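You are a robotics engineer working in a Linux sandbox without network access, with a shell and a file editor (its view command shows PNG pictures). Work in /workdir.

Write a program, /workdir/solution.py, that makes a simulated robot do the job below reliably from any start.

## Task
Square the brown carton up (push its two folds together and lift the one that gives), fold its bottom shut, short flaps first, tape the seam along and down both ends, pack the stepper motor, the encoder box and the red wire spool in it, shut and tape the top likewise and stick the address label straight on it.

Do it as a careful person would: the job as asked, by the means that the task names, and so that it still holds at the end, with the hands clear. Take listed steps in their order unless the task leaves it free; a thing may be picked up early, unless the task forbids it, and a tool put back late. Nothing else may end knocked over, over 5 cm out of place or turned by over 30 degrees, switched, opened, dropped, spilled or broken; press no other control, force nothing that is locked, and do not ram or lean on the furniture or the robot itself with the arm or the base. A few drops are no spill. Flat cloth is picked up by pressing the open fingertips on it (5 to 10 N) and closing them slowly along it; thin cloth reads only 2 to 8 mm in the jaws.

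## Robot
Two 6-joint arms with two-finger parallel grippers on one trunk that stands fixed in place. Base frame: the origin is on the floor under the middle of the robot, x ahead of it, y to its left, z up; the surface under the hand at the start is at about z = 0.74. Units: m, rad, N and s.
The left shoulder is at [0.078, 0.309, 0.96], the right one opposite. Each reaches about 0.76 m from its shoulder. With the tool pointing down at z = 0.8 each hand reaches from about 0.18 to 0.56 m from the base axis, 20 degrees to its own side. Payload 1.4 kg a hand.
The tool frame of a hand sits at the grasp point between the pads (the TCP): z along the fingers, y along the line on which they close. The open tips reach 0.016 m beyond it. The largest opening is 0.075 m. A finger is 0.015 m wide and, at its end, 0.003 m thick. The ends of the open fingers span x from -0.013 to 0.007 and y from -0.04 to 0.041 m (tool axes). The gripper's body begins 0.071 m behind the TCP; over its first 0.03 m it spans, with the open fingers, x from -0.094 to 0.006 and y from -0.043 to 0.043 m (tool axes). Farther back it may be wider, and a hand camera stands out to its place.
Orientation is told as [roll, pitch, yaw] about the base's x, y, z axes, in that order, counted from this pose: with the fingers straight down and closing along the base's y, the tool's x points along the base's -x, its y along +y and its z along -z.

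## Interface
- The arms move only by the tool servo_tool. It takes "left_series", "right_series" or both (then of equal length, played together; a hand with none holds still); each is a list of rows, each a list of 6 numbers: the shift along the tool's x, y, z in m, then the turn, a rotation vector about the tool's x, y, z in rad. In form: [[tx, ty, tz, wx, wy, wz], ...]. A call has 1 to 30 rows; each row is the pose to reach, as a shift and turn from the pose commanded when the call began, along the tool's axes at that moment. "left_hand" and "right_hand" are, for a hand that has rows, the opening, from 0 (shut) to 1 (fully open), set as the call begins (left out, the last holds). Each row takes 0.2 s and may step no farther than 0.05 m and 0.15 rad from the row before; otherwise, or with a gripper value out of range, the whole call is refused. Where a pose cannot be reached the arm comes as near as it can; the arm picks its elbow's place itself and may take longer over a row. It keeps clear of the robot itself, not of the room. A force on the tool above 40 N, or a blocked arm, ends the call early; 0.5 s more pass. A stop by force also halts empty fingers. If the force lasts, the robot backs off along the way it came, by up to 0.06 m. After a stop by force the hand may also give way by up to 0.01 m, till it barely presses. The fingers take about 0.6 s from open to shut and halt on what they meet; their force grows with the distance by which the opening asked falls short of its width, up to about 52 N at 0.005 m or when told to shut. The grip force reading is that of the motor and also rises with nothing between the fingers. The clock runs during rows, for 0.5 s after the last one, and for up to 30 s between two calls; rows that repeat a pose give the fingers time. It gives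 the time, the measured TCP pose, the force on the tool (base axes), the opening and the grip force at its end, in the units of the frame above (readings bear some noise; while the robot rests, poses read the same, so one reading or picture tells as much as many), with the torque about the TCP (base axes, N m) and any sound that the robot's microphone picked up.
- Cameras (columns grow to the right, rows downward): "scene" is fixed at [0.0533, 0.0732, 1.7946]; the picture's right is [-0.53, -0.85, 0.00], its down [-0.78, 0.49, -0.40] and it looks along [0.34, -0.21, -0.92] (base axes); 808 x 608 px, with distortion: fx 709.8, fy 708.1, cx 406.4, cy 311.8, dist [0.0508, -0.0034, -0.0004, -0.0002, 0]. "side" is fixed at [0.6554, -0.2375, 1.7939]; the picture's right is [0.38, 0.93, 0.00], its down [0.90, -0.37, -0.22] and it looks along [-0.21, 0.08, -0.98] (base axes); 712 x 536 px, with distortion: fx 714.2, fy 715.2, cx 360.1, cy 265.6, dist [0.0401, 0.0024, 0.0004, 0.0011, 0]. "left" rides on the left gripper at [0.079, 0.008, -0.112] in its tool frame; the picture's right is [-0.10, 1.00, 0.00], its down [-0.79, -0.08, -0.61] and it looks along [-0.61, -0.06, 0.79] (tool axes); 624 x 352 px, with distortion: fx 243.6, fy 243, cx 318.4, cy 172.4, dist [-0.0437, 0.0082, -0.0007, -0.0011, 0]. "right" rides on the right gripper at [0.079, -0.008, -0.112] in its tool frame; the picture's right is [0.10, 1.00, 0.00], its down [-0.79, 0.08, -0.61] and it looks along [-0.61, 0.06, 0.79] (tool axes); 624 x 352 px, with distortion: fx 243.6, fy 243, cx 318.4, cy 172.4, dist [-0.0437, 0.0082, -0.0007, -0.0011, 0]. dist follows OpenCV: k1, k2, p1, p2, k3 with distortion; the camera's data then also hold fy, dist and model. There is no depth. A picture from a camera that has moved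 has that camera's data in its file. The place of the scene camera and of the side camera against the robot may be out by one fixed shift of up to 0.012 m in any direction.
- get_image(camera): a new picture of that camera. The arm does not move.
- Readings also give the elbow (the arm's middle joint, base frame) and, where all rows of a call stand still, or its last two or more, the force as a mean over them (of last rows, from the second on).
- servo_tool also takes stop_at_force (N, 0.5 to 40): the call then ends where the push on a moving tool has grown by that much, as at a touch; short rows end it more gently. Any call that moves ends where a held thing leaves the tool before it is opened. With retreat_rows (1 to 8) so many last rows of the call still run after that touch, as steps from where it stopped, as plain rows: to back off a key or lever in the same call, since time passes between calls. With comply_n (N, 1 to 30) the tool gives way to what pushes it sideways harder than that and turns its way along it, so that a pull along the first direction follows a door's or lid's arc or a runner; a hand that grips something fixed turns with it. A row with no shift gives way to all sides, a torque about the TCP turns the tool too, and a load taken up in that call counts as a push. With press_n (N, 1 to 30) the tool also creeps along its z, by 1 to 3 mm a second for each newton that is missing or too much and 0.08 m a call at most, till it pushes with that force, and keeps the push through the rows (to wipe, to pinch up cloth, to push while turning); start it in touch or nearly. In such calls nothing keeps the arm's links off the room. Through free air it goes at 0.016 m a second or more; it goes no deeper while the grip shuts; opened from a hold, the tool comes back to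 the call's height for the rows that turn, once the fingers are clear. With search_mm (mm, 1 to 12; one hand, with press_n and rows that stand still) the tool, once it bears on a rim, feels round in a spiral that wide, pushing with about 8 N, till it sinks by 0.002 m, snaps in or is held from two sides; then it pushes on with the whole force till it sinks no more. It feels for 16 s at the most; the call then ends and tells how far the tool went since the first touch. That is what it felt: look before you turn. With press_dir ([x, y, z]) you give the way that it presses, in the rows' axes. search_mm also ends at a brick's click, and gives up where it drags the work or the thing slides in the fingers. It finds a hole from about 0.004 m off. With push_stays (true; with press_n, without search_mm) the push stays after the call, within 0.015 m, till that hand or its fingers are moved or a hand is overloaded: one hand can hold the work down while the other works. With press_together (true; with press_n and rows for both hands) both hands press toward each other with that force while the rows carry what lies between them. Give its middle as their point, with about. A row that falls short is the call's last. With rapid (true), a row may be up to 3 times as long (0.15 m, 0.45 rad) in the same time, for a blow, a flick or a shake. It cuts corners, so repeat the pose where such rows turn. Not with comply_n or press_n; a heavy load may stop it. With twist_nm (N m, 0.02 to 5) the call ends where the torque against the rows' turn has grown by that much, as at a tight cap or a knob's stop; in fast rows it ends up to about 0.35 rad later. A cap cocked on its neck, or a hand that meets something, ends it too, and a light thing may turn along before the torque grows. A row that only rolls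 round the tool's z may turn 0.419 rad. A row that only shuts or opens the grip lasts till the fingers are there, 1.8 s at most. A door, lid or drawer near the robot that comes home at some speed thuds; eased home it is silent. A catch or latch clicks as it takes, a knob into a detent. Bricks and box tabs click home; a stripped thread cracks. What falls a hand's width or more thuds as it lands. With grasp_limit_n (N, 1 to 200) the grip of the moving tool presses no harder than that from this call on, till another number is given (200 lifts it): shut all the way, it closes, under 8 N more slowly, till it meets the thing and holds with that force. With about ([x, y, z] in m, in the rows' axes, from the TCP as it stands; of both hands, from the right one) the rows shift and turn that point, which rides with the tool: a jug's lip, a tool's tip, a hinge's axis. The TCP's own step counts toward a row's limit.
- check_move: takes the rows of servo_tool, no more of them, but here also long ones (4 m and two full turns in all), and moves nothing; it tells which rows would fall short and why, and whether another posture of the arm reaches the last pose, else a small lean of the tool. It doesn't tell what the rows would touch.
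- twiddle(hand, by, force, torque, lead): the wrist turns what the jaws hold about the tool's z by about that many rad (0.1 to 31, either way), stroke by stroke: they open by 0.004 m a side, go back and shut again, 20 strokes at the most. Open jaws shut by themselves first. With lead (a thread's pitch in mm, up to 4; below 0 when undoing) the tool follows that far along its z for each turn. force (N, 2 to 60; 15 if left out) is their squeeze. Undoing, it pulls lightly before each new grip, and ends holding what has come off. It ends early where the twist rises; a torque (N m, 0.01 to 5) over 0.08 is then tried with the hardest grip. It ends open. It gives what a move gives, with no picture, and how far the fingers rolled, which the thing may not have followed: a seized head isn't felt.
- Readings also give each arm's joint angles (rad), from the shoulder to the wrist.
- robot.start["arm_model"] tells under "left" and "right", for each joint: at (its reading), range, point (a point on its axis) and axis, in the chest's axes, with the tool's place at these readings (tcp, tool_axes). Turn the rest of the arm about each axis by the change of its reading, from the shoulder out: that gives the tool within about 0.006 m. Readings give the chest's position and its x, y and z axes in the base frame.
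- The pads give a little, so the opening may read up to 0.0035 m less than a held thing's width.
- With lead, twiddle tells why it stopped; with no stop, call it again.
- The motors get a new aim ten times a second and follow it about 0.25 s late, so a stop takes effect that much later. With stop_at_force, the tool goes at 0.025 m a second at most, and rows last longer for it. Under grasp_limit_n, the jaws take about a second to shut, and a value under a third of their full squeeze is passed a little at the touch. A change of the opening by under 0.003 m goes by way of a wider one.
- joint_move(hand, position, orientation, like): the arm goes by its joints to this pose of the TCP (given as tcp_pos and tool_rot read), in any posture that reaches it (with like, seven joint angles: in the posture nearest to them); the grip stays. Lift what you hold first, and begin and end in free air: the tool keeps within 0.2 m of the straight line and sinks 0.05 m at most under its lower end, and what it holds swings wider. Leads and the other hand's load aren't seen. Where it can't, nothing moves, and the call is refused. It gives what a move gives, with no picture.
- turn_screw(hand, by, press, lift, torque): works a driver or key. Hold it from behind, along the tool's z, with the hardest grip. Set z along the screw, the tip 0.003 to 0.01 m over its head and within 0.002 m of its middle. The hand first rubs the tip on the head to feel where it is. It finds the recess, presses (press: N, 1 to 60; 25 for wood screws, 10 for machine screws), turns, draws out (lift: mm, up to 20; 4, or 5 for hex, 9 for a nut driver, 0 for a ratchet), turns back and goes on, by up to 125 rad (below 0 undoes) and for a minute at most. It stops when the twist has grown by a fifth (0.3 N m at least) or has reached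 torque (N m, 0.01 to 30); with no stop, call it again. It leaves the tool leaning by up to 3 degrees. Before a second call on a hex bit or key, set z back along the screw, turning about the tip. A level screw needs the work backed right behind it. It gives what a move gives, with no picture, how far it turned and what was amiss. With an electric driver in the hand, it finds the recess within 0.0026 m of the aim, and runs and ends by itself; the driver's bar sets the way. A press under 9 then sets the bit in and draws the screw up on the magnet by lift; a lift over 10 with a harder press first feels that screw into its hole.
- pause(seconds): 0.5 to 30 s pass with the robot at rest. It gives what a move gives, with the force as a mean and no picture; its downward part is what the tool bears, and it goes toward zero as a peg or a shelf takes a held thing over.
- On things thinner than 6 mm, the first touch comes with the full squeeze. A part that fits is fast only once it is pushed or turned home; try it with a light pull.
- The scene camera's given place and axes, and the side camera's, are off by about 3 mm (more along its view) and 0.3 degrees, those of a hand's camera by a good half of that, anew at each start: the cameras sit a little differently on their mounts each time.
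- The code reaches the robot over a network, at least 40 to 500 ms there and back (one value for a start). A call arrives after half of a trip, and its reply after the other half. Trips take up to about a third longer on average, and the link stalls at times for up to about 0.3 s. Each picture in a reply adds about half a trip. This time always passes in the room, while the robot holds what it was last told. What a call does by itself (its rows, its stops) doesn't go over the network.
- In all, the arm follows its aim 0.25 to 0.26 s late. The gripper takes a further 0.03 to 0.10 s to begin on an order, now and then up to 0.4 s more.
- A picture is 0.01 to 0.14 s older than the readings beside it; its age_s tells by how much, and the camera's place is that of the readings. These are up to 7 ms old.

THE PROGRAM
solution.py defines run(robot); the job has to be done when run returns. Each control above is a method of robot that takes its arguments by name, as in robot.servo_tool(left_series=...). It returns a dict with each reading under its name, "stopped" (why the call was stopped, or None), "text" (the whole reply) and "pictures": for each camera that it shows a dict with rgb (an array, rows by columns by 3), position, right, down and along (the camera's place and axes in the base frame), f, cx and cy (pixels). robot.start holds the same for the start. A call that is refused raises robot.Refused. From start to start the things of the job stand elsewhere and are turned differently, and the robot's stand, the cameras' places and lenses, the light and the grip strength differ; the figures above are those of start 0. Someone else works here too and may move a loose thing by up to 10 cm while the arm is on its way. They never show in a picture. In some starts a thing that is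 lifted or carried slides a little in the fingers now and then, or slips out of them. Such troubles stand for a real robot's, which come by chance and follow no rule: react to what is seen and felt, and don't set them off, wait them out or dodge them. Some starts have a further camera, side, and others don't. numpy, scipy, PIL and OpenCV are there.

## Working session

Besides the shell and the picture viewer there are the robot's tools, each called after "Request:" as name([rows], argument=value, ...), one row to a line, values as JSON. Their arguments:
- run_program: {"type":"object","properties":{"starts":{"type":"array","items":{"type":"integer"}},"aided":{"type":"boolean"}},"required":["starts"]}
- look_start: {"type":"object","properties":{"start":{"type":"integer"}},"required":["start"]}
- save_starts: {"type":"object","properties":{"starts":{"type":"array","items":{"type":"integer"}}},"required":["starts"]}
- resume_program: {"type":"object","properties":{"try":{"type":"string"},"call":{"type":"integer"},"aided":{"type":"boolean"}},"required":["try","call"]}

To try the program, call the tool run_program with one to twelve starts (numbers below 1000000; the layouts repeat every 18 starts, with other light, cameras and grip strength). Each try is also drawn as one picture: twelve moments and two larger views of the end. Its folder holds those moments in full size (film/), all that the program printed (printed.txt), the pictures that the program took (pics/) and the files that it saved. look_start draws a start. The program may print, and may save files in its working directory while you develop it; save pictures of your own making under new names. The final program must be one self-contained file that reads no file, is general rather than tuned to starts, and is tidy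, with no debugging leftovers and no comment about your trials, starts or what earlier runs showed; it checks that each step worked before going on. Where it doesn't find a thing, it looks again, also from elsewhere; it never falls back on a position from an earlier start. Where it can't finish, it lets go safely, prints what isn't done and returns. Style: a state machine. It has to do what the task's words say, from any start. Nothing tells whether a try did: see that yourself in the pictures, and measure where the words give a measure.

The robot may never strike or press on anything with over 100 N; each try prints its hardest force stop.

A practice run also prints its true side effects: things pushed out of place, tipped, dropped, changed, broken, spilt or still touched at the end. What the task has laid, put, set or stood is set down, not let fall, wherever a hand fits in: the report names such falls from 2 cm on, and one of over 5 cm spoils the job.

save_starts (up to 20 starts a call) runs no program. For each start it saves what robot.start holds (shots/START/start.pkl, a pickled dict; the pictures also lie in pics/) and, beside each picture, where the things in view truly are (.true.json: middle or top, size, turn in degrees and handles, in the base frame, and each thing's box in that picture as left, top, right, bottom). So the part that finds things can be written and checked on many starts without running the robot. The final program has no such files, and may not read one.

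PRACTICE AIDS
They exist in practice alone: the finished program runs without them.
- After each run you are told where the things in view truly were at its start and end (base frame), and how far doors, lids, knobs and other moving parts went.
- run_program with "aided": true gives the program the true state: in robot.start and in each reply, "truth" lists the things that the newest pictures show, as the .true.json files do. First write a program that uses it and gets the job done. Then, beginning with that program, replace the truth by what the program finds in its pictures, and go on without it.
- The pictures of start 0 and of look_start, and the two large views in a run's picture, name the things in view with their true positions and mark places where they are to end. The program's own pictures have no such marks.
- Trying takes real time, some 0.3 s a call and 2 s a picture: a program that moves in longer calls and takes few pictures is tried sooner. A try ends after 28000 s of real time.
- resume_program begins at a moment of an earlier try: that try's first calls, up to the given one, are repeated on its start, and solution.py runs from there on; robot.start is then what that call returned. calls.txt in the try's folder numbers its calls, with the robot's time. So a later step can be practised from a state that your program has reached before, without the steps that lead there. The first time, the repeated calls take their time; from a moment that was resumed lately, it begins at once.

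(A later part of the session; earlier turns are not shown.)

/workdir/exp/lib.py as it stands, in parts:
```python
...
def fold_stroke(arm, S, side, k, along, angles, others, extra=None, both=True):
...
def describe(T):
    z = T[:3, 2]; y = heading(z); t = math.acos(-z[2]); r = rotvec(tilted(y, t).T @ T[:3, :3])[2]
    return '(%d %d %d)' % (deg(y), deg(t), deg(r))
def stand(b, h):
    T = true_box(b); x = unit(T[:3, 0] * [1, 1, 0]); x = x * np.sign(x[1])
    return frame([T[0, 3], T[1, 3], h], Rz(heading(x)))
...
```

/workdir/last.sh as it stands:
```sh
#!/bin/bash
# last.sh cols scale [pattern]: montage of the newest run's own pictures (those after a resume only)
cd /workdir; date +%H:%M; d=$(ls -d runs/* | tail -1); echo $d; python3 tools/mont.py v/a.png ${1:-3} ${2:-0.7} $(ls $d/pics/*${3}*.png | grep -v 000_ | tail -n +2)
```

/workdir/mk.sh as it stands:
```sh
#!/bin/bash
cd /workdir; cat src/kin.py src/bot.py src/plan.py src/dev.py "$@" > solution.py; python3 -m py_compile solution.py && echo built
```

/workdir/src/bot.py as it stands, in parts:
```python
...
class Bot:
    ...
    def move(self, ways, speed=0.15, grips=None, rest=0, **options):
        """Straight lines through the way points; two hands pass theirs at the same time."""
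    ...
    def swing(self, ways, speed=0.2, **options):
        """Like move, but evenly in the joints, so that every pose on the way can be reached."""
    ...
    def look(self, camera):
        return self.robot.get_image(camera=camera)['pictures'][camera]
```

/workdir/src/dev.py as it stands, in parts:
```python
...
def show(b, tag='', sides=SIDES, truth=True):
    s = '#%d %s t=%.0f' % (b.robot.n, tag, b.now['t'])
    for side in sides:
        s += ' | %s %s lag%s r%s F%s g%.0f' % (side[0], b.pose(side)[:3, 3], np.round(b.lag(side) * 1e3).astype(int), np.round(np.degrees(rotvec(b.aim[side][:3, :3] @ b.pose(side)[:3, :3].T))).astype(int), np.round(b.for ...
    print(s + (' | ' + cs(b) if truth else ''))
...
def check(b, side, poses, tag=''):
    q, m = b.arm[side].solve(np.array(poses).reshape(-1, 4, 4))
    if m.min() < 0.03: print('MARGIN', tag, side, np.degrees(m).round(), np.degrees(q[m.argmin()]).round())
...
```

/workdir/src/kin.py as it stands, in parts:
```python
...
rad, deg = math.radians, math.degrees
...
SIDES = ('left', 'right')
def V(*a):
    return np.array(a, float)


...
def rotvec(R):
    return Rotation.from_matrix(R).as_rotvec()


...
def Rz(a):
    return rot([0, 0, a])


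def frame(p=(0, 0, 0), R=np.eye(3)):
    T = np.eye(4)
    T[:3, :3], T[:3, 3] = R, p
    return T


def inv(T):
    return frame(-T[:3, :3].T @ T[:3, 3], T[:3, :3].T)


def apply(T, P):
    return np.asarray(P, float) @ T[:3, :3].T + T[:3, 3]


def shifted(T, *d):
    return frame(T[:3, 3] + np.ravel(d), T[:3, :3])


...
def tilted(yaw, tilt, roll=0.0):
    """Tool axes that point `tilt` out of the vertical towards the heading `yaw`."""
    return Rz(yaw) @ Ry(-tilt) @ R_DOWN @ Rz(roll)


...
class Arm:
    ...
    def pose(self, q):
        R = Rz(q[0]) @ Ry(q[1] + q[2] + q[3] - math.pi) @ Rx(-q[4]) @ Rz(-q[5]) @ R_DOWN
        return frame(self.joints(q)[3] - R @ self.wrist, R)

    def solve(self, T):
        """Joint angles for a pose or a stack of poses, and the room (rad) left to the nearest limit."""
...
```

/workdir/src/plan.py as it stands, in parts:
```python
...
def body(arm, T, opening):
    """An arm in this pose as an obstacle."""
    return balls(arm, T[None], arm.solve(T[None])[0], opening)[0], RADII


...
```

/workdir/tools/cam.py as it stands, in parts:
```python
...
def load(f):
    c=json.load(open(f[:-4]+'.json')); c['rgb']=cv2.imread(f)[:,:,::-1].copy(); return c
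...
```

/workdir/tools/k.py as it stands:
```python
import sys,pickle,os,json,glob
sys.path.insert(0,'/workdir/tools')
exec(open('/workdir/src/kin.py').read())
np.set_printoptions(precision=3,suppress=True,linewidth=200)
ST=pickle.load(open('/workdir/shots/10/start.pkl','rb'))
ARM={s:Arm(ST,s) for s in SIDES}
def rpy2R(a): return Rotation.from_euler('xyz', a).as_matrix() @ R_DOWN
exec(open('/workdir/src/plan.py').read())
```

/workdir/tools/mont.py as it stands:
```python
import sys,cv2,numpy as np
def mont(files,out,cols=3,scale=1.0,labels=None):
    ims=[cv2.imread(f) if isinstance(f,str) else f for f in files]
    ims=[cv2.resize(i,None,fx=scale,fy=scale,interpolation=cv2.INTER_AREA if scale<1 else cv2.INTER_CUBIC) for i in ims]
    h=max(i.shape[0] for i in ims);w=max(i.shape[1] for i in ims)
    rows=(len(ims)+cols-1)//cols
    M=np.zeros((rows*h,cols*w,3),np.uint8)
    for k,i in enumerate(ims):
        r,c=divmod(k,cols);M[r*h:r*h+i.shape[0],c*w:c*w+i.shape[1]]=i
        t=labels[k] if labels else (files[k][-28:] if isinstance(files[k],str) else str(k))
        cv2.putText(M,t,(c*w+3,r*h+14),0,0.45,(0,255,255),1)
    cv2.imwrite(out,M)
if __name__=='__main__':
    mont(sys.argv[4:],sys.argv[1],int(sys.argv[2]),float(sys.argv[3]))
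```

View /workdir/v/a.png

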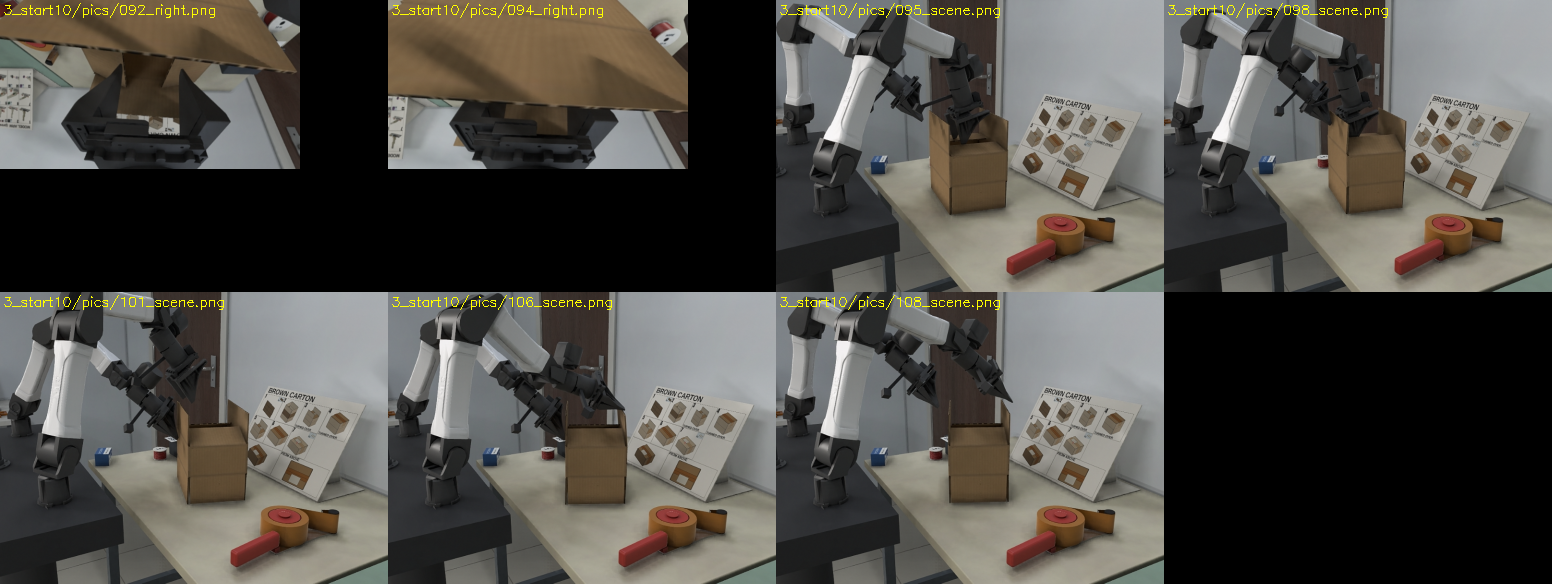

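```bash
cd /workdir
cat >> exp/lib.py <<'E'
def rim_pose(S, side, y, t, yawoff, roll, g, d=0.027, dz=0.0, dx=0.0):
    """finger edge lying over the end rim; for the left hand it is the far (inner) finger"""
    sg = 1 if side == 'left' else -1
    R = S[:3, :3] @ tilted(math.pi * (sg > 0) + yawoff, t, roll)
    c = V(0.007, g / 2, 0.016 - d)
    return frame(apply(S, [sg * (0.113 + dx), y, dz]) - R @ c, R)
E
cat > exp/e13.py <<'E'
FROM=(11,65)
def main(b):
    S = stand(b, 0.911)
    L = lambda roll, g, dz, dx=0: rim_pose(S, 'left', 0.025, rad(63), rad(8), rad(roll), g, dz=dz, dx=dx)
    R = lambda dz, dx=0: rim_pose(S, 'right', -0.025, rad(60), rad(-20), 0, 0, dz=dz, dx=dx)
    print('outer finger', apply(inv(S) @ L(40, 0.04, 0), [0.007, -0.02, -0.011]), apply(inv(S) @ L(-40, 0.04, 0), [0.007, -0.02, -0.011]))
    ro = 40 if apply(inv(S) @ L(40, 0.04, 0), [0.007, -0.02, -0.011])[2] > 0 else -40
    check(b, 'left', [L(0, .075, .05, .04), L(0, .075, 0), L(ro, .04, 0)]); check(b, 'right', [R(.05, .04), R(0)])
    b.swing({'left': [shifted(b.aim['left'], 0, 0.05, 0), L(0, .075, .05, .05)], 'right': [shifted(b.aim['right'], 0, -0.03, 0), R(.05, .05)]}, grips={'left': 0.075})
    b.move({'left': [L(0, .075, .035), L(0, .075, -0.025)], 'right': [R(.035), R(-0.025)]}, 0.08, rest=1); show(b, 'pinned'); b.look('left'); b.look('scene')
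    b.move({'left': L(ro / 2, .075, -0.025)}, 0.1); show(b, 'roll', ['left'])
    for r, g in ((0.75, 0.06), (1, 0.05), (1, 0.04)):
        b.move({'left': L(ro * r, g, -0.025)}, 0.1, grips={'left': g}, rest=1); show(b, 'g', ['left'])
    b.look('left'); b.look('side')
    b.move({'left': [L(ro, .06, 0.0), L(ro, .06, 0.025, 0.05)]}, 0.1, grips={'left': 0.06}); show(b, 'out', ['left'])
    S = stand(b, 0.911); an = (-30, 15, 40, 60, 80, 95)
    PL, m = fold_stroke(b.arm['left'], S, 'left', 3, -0.03, an, [1.57, 0, 1.57, 0], lambda a: [body(b.arm['right'], b.pose('right'), 0)], False); print(m, ''.join(describe(T) for T in PL))
    b.swing({'left': [shifted(PL[0], -0.02, 0.03, 0.02), PL[0]]}, grips={'left': 0})
    b.move({'left': PL[1:] + [shifted(PL[-1], 0, 0, -0.025)]}, 0.08, rest=1); show(b, 'flat', ['left']); b.look('scene')
    b.move({'right': [R(0.01), R(0.04, 0.05), R(0.1, 0.05)]}); show(b, 'rout', [])
    S = stand(b, 0.911); an = (-30, 0, 20, 40, 60, 80, 95)
    PR, m = fold_stroke(b.arm['right'], S, 'right', 1, -0.04, an, [1.57, 0, 1.57, 1.57], lambda a: [body(b.arm['left'], b.pose('left'), 0)], False); print(m, ''.join(describe(T) for T in PR))
    b.swing({'right': [shifted(PR[0], 0, 0, 0.03), PR[0]]}, grips={'right': 0})
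    b.move({'right': PR[1:4]}, 0.08, rest=1); show(b, 'far40', ['right'])
    b.move({'right': PR[4:] + [shifted(PR[-1], 0, 0, -0.025)]}, 0.08, rest=1); show(b, 'far flat'); b.look('scene')
    b.move({'left': PL[::-1][:5] + [shifted(PL[1], 0, 0, 0.03)], 'right': PR[::-1][:5] + [shifted(PR[2], 0, 0, 0.03)]}, 0.15, rest=1); show(b, 'free', [])
    b.look('scene')
E
./mk.sh exp/lib.py exp/e13.py
```

```text
built
```

Request:
resume_program(try="011_start10", call=65, aided=true)

```text
start 10: the program ran to its end; ended at 133 s after 21 calls; force stops 0; side effects: none; picture: runs/014_start10/film.png
truly, at the start (base frame, m): brown carton middle [0.45, -0.11, 0.742], turned -90.0 degrees; stepper motor middle [0.615, 0.005, 0.77], turned -65.0 degrees; brown carton inside top [0.41, -0.11, 0.823], turned -90.0 degrees; encoder box middle [0.308, 0.22, 0.762], turned 65.0 degrees; red wire spool middle [0.505, 0.165, 0.759], turned 92.0 degrees; address label middle [0.575, 0.145, 0.815], turned -90.0 degrees; brown carton left bottom flap middle [0.368, -0.08, 0.748], turned to 0.0 degrees (shut 90.0, open 0.0); brown carton front bottom flap middle [0.364, -0.11, 0.742], turned to 0.0 degrees (shut 90.0, open 0.0); brown carton left wall middle [0.45, -0.08, 0.748], turned to 2.0 degrees (shut 90.0, open 0.0); brown carton back bottom flap middle [0.364, -0.27, 0.751], turned to 0.0 degrees (shut 90.0, open 0.0); brown carton right bottom flap middle [0.368, -0.3, 0.745], turned to -0.0 degrees (shut 90.0, open 0.0); brown carton back wall middle [0.45, -0.27, 0.751], turned to 178.0 degrees (shut 90.0, open 0.0); brown carton left top flap middle [0.532, -0.08, 0.748], turned to 0.0 degrees (shut 90.0, open 0.0); brown carton front top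 flap middle [0.536, -0.11, 0.742], turned to 0.0 degrees (shut 90.0, open 0.0); brown carton right wall middle [0.45, -0.3, 0.745], turned to 2.0 degrees (shut 90.0, open 0.0); brown carton back top flap middle [0.536, -0.27, 0.751], turned to 0.0 degrees (shut 90.0, open 0.0)
truly, at the end (base frame, m): brown carton middle [0.411, -0.185, 0.866], turned -129.0 degrees; stepper motor middle [0.625, 0.011, 0.77], turned -80.0 degrees; brown carton inside top [0.474, -0.237, 0.906], turned -129.0 degrees; encoder box middle [0.308, 0.22, 0.762], turned 65.0 degrees; red wire spool middle [0.505, 0.165, 0.759], turned 92.0 degrees; address label middle [0.576, 0.145, 0.815], turned -90.0 degrees; brown carton back bottom flap middle [0.539, -0.287, 0.953], turned to 0.1 degrees (shut 90.0, open 0.0); brown carton front bottom flap middle [0.412, -0.186, 0.953], turned to 1.4 degrees (shut 90.0, open 0.0); brown carton right bottom flap middle [0.427, -0.293, 0.924], turned to 67.8 degrees (shut 90.0, open 0.0); brown carton left bottom flap middle [0.522, -0.18, 0.921], turned to 72.1 degrees (shut 90.0, open 0.0); brown carton back wall middle [0.539, -0.287, 0.866], turned to 89.0 degrees (shut 90.0, open 0.0); brown carton left wall middle [0.546, -0.15, 0.866], turned to 91.0 degrees (shut 90.0, open 0.0); brown carton right wall middle [0.404, -0.323, 0.866], turned to 91.0 degrees (shut 90.0, open 0.0); brown carton back top flap middle [0.539, -0.287, 0.78], turned to -0.2 degrees (shut 90.0, open 0.0); brown carton front top flap middle [0.411, -0.186, 0.78], turned to 1.3 degrees (shut 90.0, open 0.0); brown carton left top flap middle [0.545, -0.15, 0.784], turned to 1.2 degrees (shut 90.0, open 0.0)
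truly, parts that move: brown carton left bottom flap turns from 90 (shut) to 0 (open) degrees: 0 at the start, 0 to 111.9 on the way, 72.1 at the end; brown carton front bottom flap turns from 90 (shut) to 0 (open) degrees: 0 at the start, 0 to 8.7 on the way, 1.4 at the end; brown carton left wall turns from 90 (shut) to 0 (open) degrees: 2 at the start, 2 to 92.2 on the way, 91 at the end; brown carton back bottom flap turns from 90 (shut) to 0 (open) degrees: 0 at the start, -0.3 to 4.1 on the way, 0.1 at the end; brown carton right bottom flap turns from 90 (shut) to 0 (open) degrees: -0 at the start, -0 to 110.4 on the way, 67.8 at the end; brown carton back wall turns from 90 (shut) to 0 (open) degrees: 178 at the start, 87.8 to 178 on the way, 89 at the end; brown carton left top flap turns from 90 (shut) to 0 (open) degrees: 0 at the start, 0 to 1.2 on the way, 1.2 at the end; brown carton front top flap turns from 90 (shut) to 0 (open) degrees: 0 at the start, -1.6 to 1.3 on the way, 1.3 at the end
outer finger [ 0.12   0.057 -0.023] [0.097 0.054 0.023]
#67 pinned t=107 | l [ 0.438 -0.045  0.914] lag[-11   9 -27] r[4 5 1] F[-7  3  3] g75 | r [ 0.497 -0.241  0.909] lag[-14  -3 -23] r[-1  5 -1] F[0 1 5] g0 | C[0.392, -0.124, 0.866] y-99 t90 bb:0 fb:0 ft:0 lb:109 lt:1 rb:109 rt:0 rw:88 
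#70 roll t=109 | l [ 0.44  -0.053  0.924] lag[ -9  12 -26] r[4 7 3] F[-3  1  3] g75 | C[0.397, -0.131, 0.87] y-97 t91 bb:0 fb:3 ft:0 lb:111 lt:1 rb:110 rt:0 rw:88 
#71 g t=110 | l [ 0.449 -0.056  0.929] lag[ -7  13 -29] r[4 7 3] F[-3  1  5] g60 | C[0.41, -0.132, 0.87] y-100 t91 bb:0 fb:8 ft:0 lb:109 lt:1 rb:109 rt:0 rw:89 
#72 g t=111 | l [ 0.454 -0.055  0.929] lag[ -4  12 -29] r[5 6 3] F[-3  0  4] g50 | C[0.427, -0.128, 0.866] y-107 t90 bb:0 fb:7 ft:0 lb:105 lt:1 rb:105 rt:0 rw:88 
#73 g t=113 | l [ 0.455 -0.053  0.925] lag[ -2  11 -28] r[4 4 3] F[-10   1   4] g40 | C[0.432, -0.127, 0.866] y-109 t90 bb:0 fb:7 ft:0 lb:106 lt:1 rb:105 rt:0 rw:88 
#76 out t=115 | l [0.453 0.005 0.946] lag[1 0 7] r[ 0 -1  0] F[ 4 -1 -2] g60 | C[0.425, -0.112, 0.866] y-111 t90 bb:0 bt:0 fb:0 lb:85 lt:1 rb:107 rt:0 rw:87 
1.0 (-29 50 80)(-29 50 80)(-29 50 80)(-29 50 80)(-29 50 80)(-29 50 80)
#78 flat t=122 | l [ 0.478 -0.102  0.899] lag[ 2 -1 -1] r[0 0 0] F[ 0 -1  0] g0 | C[0.452, -0.173, 0.866] y-124 t90 bb:0 fb:1 ft:-1 lb:72 lt:1 rb:97 rt:0 rw:92 
#80 rout t=124 | C[0.43, -0.211, 0.866] y-123 t90 bb:0 fb:1 ft:0 lb:71 lt:1 rb:68 rt:0 rw:89 
1.0 (-29 50 -60)(-29 50 -60)(-29 50 -60)(-29 50 -60)(-29 50 -60)(-29 50 -60)(-29 50 -60)
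#82 far40 t=129 | r [ 0.512 -0.328  0.991] lag[ -4  17 -17] r[3 3 2] F[ 3 -3  3] g0 | C[0.41, -0.195, 0.866] y-131 t90 bb:4 bt:0 fb:1 ft:0 lb:72 lt:1 rb:68 rw:91 
#83 far flat t=131 | l [ 0.479 -0.098  0.899] lag[ 0 -5  0] r[-1  0 -1] F[0 0 0] g0 | r [ 0.51  -0.327  0.988] lag[-26  32 -90] r[ 7 15  8] F[-4 -5 18] g0 | C[0.41, -0.191, 0.866] y-132 t90 bb:4 bt:0 fb:1 ft:0 lb:72 lt:1 rb:68 rw:90 
#85 free t=133 | C[0.411, -0.185, 0.866] y-129 t90 bb:0 bt:0 fb:1 ft:1 lb:72 lt:1 rb:67 rw:91 
real 45 s
```

```bash
cd /workdir && ./last.sh 4 0.48
```

```text
16:48
runs/014_start10
```

View /workdir/v/a.png

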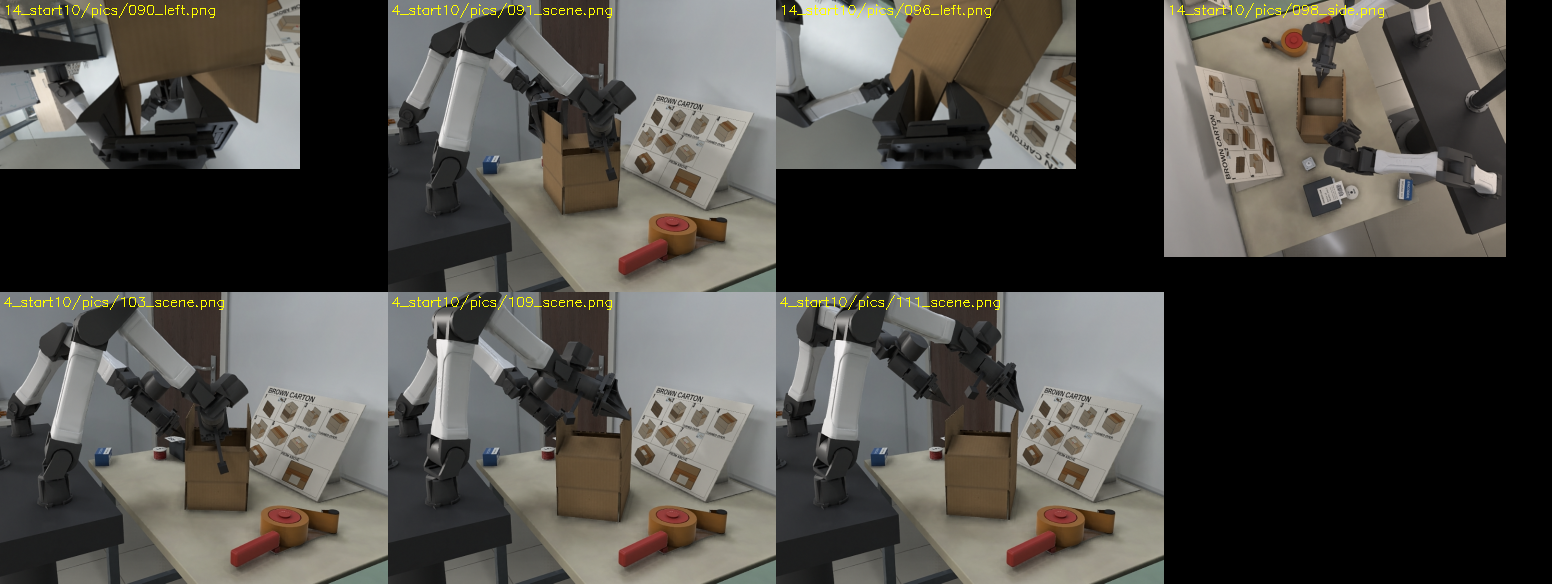

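```bash
cd /workdir && python3 - <<'E'
import cv2,numpy as np
d='runs/014_start10/pics/'
g=lambda i:(255*(i/255.)**0.6).astype(np.uint8)
a=[g(cv2.imread(d+f))[::-1,::-1] for f in('090_left.png','096_left.png')]
s=g(cv2.imread(d+'098_side.png'))[130:340,230:440]
s=cv2.resize(s,(704,704),interpolation=cv2.INTER_CUBIC)
cv2.imwrite('v/a.png',np.hstack([np.vstack(a),s]))
E
```

```text
(no output)
```

View /workdir/v/a.png

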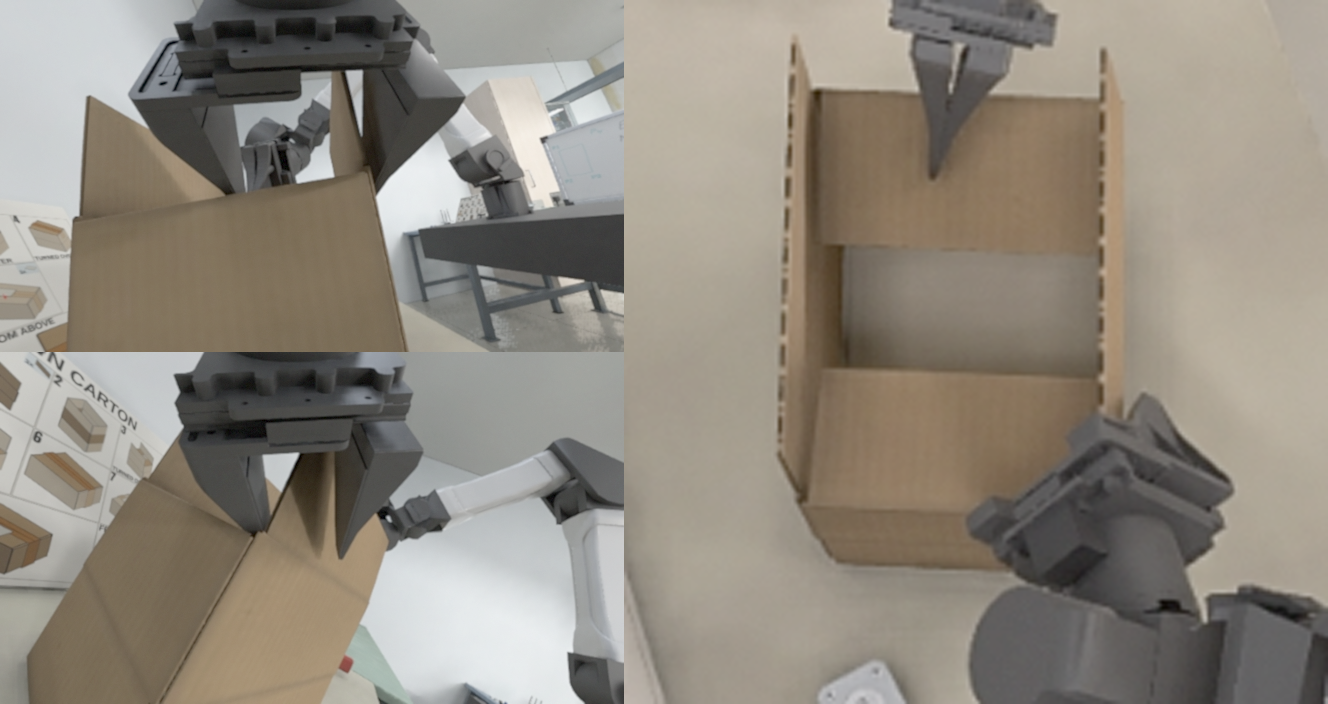

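```bash
cd /workdir && cat > exp/e14.py <<'E'
FROM=(14,75)
def main(b):
    A = b.aim['left']
    for g in (0.03, 0.02, 0.012):
        b.move({'left': A @ frame([0, (0.04 - g) / 2, 0])}, 0.1, grips={'left': g}, rest=2); show(b, 'g', ['left'])
    b.look('left')
    A = b.aim['left']; c = frame([0.007, 0.006, -0.011])
    for r in (15, 30):
        b.move({'left': A @ c @ frame(R=Rz(rad(-r))) @ inv(c)}, 0.1, rest=1); show(b, 'roll', ['left'])
    b.look('left'); b.look('scene')
    B = b.aim['left']
    b.move({'left': [shifted(B, 0, 0, 0.02), shifted(B @ frame([0, 0, -0.06]), 0, 0, 0.02)]}, 0.08, grips={'left': 0.03}, rest=1); show(b, 'out', ['left'])
    R = b.aim['right']
    b.move({'right': [shifted(R, 0, 0, 0.03), shifted(R @ frame([0, 0, -0.06]), 0, 0, 0.03)]}, 0.08, rest=3); show(b, 'out', [])
    b.look('scene')
E
./mk.sh exp/lib.py exp/e14.py
```

```text
built
```

Request:
resume_program(try="014_start10", call=75, aided=true)

```text
start 10: the program ran to its end; ended at 126 s after 11 calls; force stops 0; side effects: spares carton left bottom is still touched; spares carton front bottom is still touched; picture: runs/015_start10/film.png
truly, at the start (base frame, m): brown carton middle [0.45, -0.11, 0.742], turned -90.0 degrees; stepper motor middle [0.615, 0.005, 0.77], turned -65.0 degrees; brown carton inside top [0.41, -0.11, 0.823], turned -90.0 degrees; encoder box middle [0.308, 0.22, 0.762], turned 65.0 degrees; red wire spool middle [0.505, 0.165, 0.759], turned 92.0 degrees; address label middle [0.575, 0.145, 0.815], turned -90.0 degrees; brown carton left bottom flap middle [0.368, -0.08, 0.748], turned to 0.0 degrees (shut 90.0, open 0.0); brown carton front bottom flap middle [0.364, -0.11, 0.742], turned to 0.0 degrees (shut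 90.0, open 0.0); brown carton left wall middle [0.45, -0.08, 0.748], turned to 2.0 degrees (shut 90.0, open 0.0); brown carton back bottom flap middle [0.364, -0.27, 0.751], turned to 0.0 degrees (shut 90.0, open 0.0); brown carton right bottom flap middle [0.368, -0.3, 0.745], turned to -0.0 degrees (shut 90.0, open 0.0); brown carton back wall middle [0.45, -0.27, 0.751], turned to 178.0 degrees (shut 90.0, open 0.0); brown carton left top flap middle [0.532, -0.08, 0.748], turned to 0.0 degrees (shut 90.0, open 0.0); brown carton front top flap middle [0.536, -0.11, 0.742], turned to 0.0 degrees (shut 90.0, open 0.0); brown carton right wall middle [0.45, -0.3, 0.745], turned to 2.0 degrees (shut 90.0, open 0.0); brown carton back top flap middle [0.536, -0.27, 0.751], turned to 0.0 degrees (shut 90.0, open 0.0)
truly, at the end (base frame, m): brown carton middle [0.439, -0.066, 0.886], turned -102.0 degrees; stepper motor middle [0.627, 0.014, 0.77], turned -82.0 degrees; brown carton inside top [0.523, -0.084, 0.915], turned -102.0 degrees; encoder box middle [0.308, 0.22, 0.762], turned 65.0 degrees; red wire spool middle [0.505, 0.165, 0.759], turned 92.0 degrees; address label middle [0.576, 0.145, 0.815], turned -90.0 degrees; brown carton left bottom flap middle [0.535, -0.016, 0.909], turned to 101.4 degrees (shut 90.0, open 0.0); brown carton front bottom flap middle [0.47, -0.073, 0.963], turned to 31.8 degrees (shut 90.0, open 0.0); brown carton left wall middle [0.541, 0.023, 0.876], turned to 87.6 degrees (shut 90.0, open 0.0); brown carton right wall middle [0.495, -0.196, 0.876], turned to 87.6 degrees (shut 90.0, open 0.0); brown carton right bottom flap middle [0.51, -0.158, 0.923], turned to 81.4 degrees (shut 90.0, open 0.0); brown carton left top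 flap middle [0.53, 0.024, 0.794], turned to 1.3 degrees (shut 90.0, open 0.0); brown carton front top flap middle [0.428, -0.064, 0.8], turned to 0.4 degrees (shut 90.0, open 0.0); brown carton right top flap middle [0.484, -0.194, 0.794], turned to -0.0 degrees (shut 90.0, open 0.0); brown carton back bottom flap middle [0.607, -0.108, 0.951], turned to -0.5 degrees (shut 90.0, open 0.0); brown carton back wall middle [0.596, -0.106, 0.865], turned to 92.4 degrees (shut 90.0, open 0.0)
truly, parts that move: brown carton left bottom flap turns from 90 (shut) to 0 (open) degrees: 0 at the start, 0 to 111.9 on the way, 101.4 at the end; brown carton front bottom flap turns from 90 (shut) to 0 (open) degrees: 0 at the start, 0 to 40.6 on the way, 31.8 at the end; brown carton left wall turns from 90 (shut) to 0 (open) degrees: 2 at the start, 2 to 90.2 on the way, 87.6 at the end; brown carton back bottom flap turns from 90 (shut) to 0 (open) degrees: 0 at the start, -0.5 to 0 on the way, -0.5 at the end; brown carton right bottom flap turns from 90 (shut) to 0 (open) degrees: -0 at the start, -0 to 118.1 on the way, 81.4 at the end; brown carton back wall turns from 90 (shut) to 0 (open) degrees: 178 at the start, 89.9 to 178 on the way, 92.4 at the end; brown carton left top flap turns from 90 (shut) to 0 (open) degrees: 0 at the start, 0 to 2.1 on the way, 1.3 at the end; brown carton front top flap turns from 90 (shut) to 0 (open) degrees: 0 at the start, -1.2 to 0.4 on the way, 0.4 at the end
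#76 g t=115 | l [ 0.458 -0.053  0.923] lag[ -1  13 -29] r[5 5 3] F[-3 -1  4] g30 | C[0.435, -0.13, 0.866] y-107 t90 bb:0 fb:12 ft:-1 lb:106 lt:1 rb:105 rt:0 rw:88 
#77 g t=116 | l [ 0.461 -0.053  0.921] lag[  1  14 -30] r[5 5 4] F[-4  0  3] g21 | C[0.435, -0.131, 0.866] y-106 t90 bb:0 fb:18 ft:-1 lb:105 lt:1 rb:105 rt:0 rw:87 
#78 g t=117 | l [ 0.457 -0.054  0.92 ] lag[  7  16 -31] r[6 5 5] F[-5  0  4] g14 | C[0.439, -0.135, 0.866] y-100 t90 bb:0 fb:22 ft:-1 lb:103 lt:1 rb:108 rt:0 rw:87 
#80 roll t=119 | l [ 0.453 -0.055  0.92 ] lag[ 14  18 -31] r[ 7 10  9] F[-8  4  4] g15 | C[0.433, -0.138, 0.868] y-100 t90 bb:0 fb:30 ft:0 lb:103 lt:1 rb:116 rt:0 rw:88 
#81 roll t=120 | l [ 0.456 -0.059  0.928] lag[ 13  22 -40] r[ 9 16 12] F[-9  5  6] g16 | C[0.431, -0.141, 0.874] y-102 t93 bb:0 fb:33 ft:0 lb:107 lt:1 rb:118 rt:0 rw:90 
#84 out t=123 | l [0.465 0.    0.939] lag[ 5 16 -4] r[3 4 4] F[-9 -3 -2] g29 | C[0.43, -0.073, 0.873] y-107 t90 bb:0 fb:40 ft:0 lb:102 lt:2 rb:105 rt:0 rw:87 
#85 out t=126 | C[0.439, -0.067, 0.887] y-101 t98 bb:0 fb:32 ft:0 lb:101 lt:1 rb:81 rt:0 rw:87 
real 25 s
```

```bash
cd /workdir && ./last.sh 4 0.48
```

```text
16:50
runs/015_start10
```

View /workdir/v/a.png

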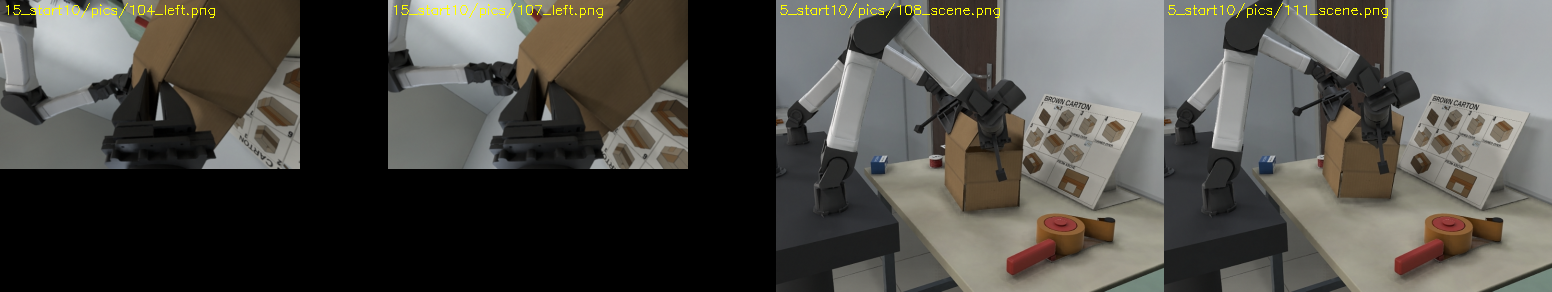

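```bash
cd /workdir && cat > /tmp/t.py <<'E'
exec(open('/workdir/tools/k.py').read())
def jac(a,q):
    T=a.pose(q);J=np.zeros((6,6))
    for i in range(6):
        d=np.zeros(6);d[i]=1e-6;U=a.pose(q+d);J[:3,i]=(U[:3,3]-T[:3,3])/1e-6;J[3:,i]=rotvec(U[:3,:3]@T[:3,:3].T)/1e-6
    return J
log,_=pickle.load(open('runs/015_start10/state.pkl','rb'));L=[v for k,v in log.items() if k>=49]
for n in(12,13,14): L+=[v for k,v in pickle.load(open('runs/%03d_start10/state.pkl'%n,'rb'))[0].items() if k>65]
for s in SIDES:
    D=[];TQ=[];seen=set()
    for v in L:
        r=v['last']
        if r['t'] in seen: continue
        seen.add(r['t']);a=ARM[s];q=a.solve(frame(r[s+'_tcp_pos'],rpy2R(r[s+'_tool_rot'])))[0]
        D.append(a.solve(v['cmd'][s])[0]-q);TQ.append(-jac(a,q).T@np.r_[r[s+'_force'],r[s+'_torque']])
    D=np.array(D);TQ=np.array(TQ)
    for i in range(6):
        k=(D[:,i]@TQ[:,i])/(D[:,i]@D[:,i]);print(s,i,'kp %.1f res %.2f Nm; range %.2f'%(k,np.std(TQ[:,i]-k*D[:,i]),np.abs(TQ[:,i]).max()))
E
python3 /tmp/t.py
```

```text
left 0 kp 90.4 res 0.68 Nm; range 4.25
left 1 kp 66.1 res 0.57 Nm; range 9.09
left 2 kp 38.8 res 1.02 Nm; range 4.09
left 3 kp 7.6 res 0.69 Nm; range 1.99
left 4 kp 13.2 res 0.29 Nm; range 1.70
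left 5 kp 8.5 res 0.13 Nm; range 2.04
right 0 kp 71.4 res 0.43 Nm; range 4.95
right 1 kp 71.9 res 0.71 Nm; range 8.11
right 2 kp 73.6 res 0.99 Nm; range 7.58
right 3 kp 9.8 res 0.67 Nm; range 3.33
right 4 kp 9.9 res 0.16 Nm; range 2.13
right 5 kp 10.6 res 0.11 Nm; range 0.83
```

```bash
cd /workdir; ls; ls exp runs src tools; wc -l src/*.py exp/lib.py
```

```text
__pycache__
exp
last.sh
mk.sh
pics
runs
shots
solution.py
src
start0
tools
v
exp:
e1.py
e10.py
e11.py
e12.py
e13.py
e14.py
e2.py
e3.py
e4.py
e5.py
e6.py
e7.py
e9.py
lib.py

runs:
002_start10
003_start10
004_start10
005_start10
006_start10
007_start10
008_start10
010_start10
011_start10
012_start10
013_start10
014_start10
015_start10

src:
base0.py
bot.py
dev.py
kin.py
plan.py

tools:
cam.py
fitbox.py
k.py
lay.py
mont.py
off.py
ov.py
s1.py
s2.py
  167 src/base0.py
   88 src/bot.py
   65 src/dev.py
  155 src/kin.py
   93 src/plan.py
   86 exp/lib.py
  654 total
```

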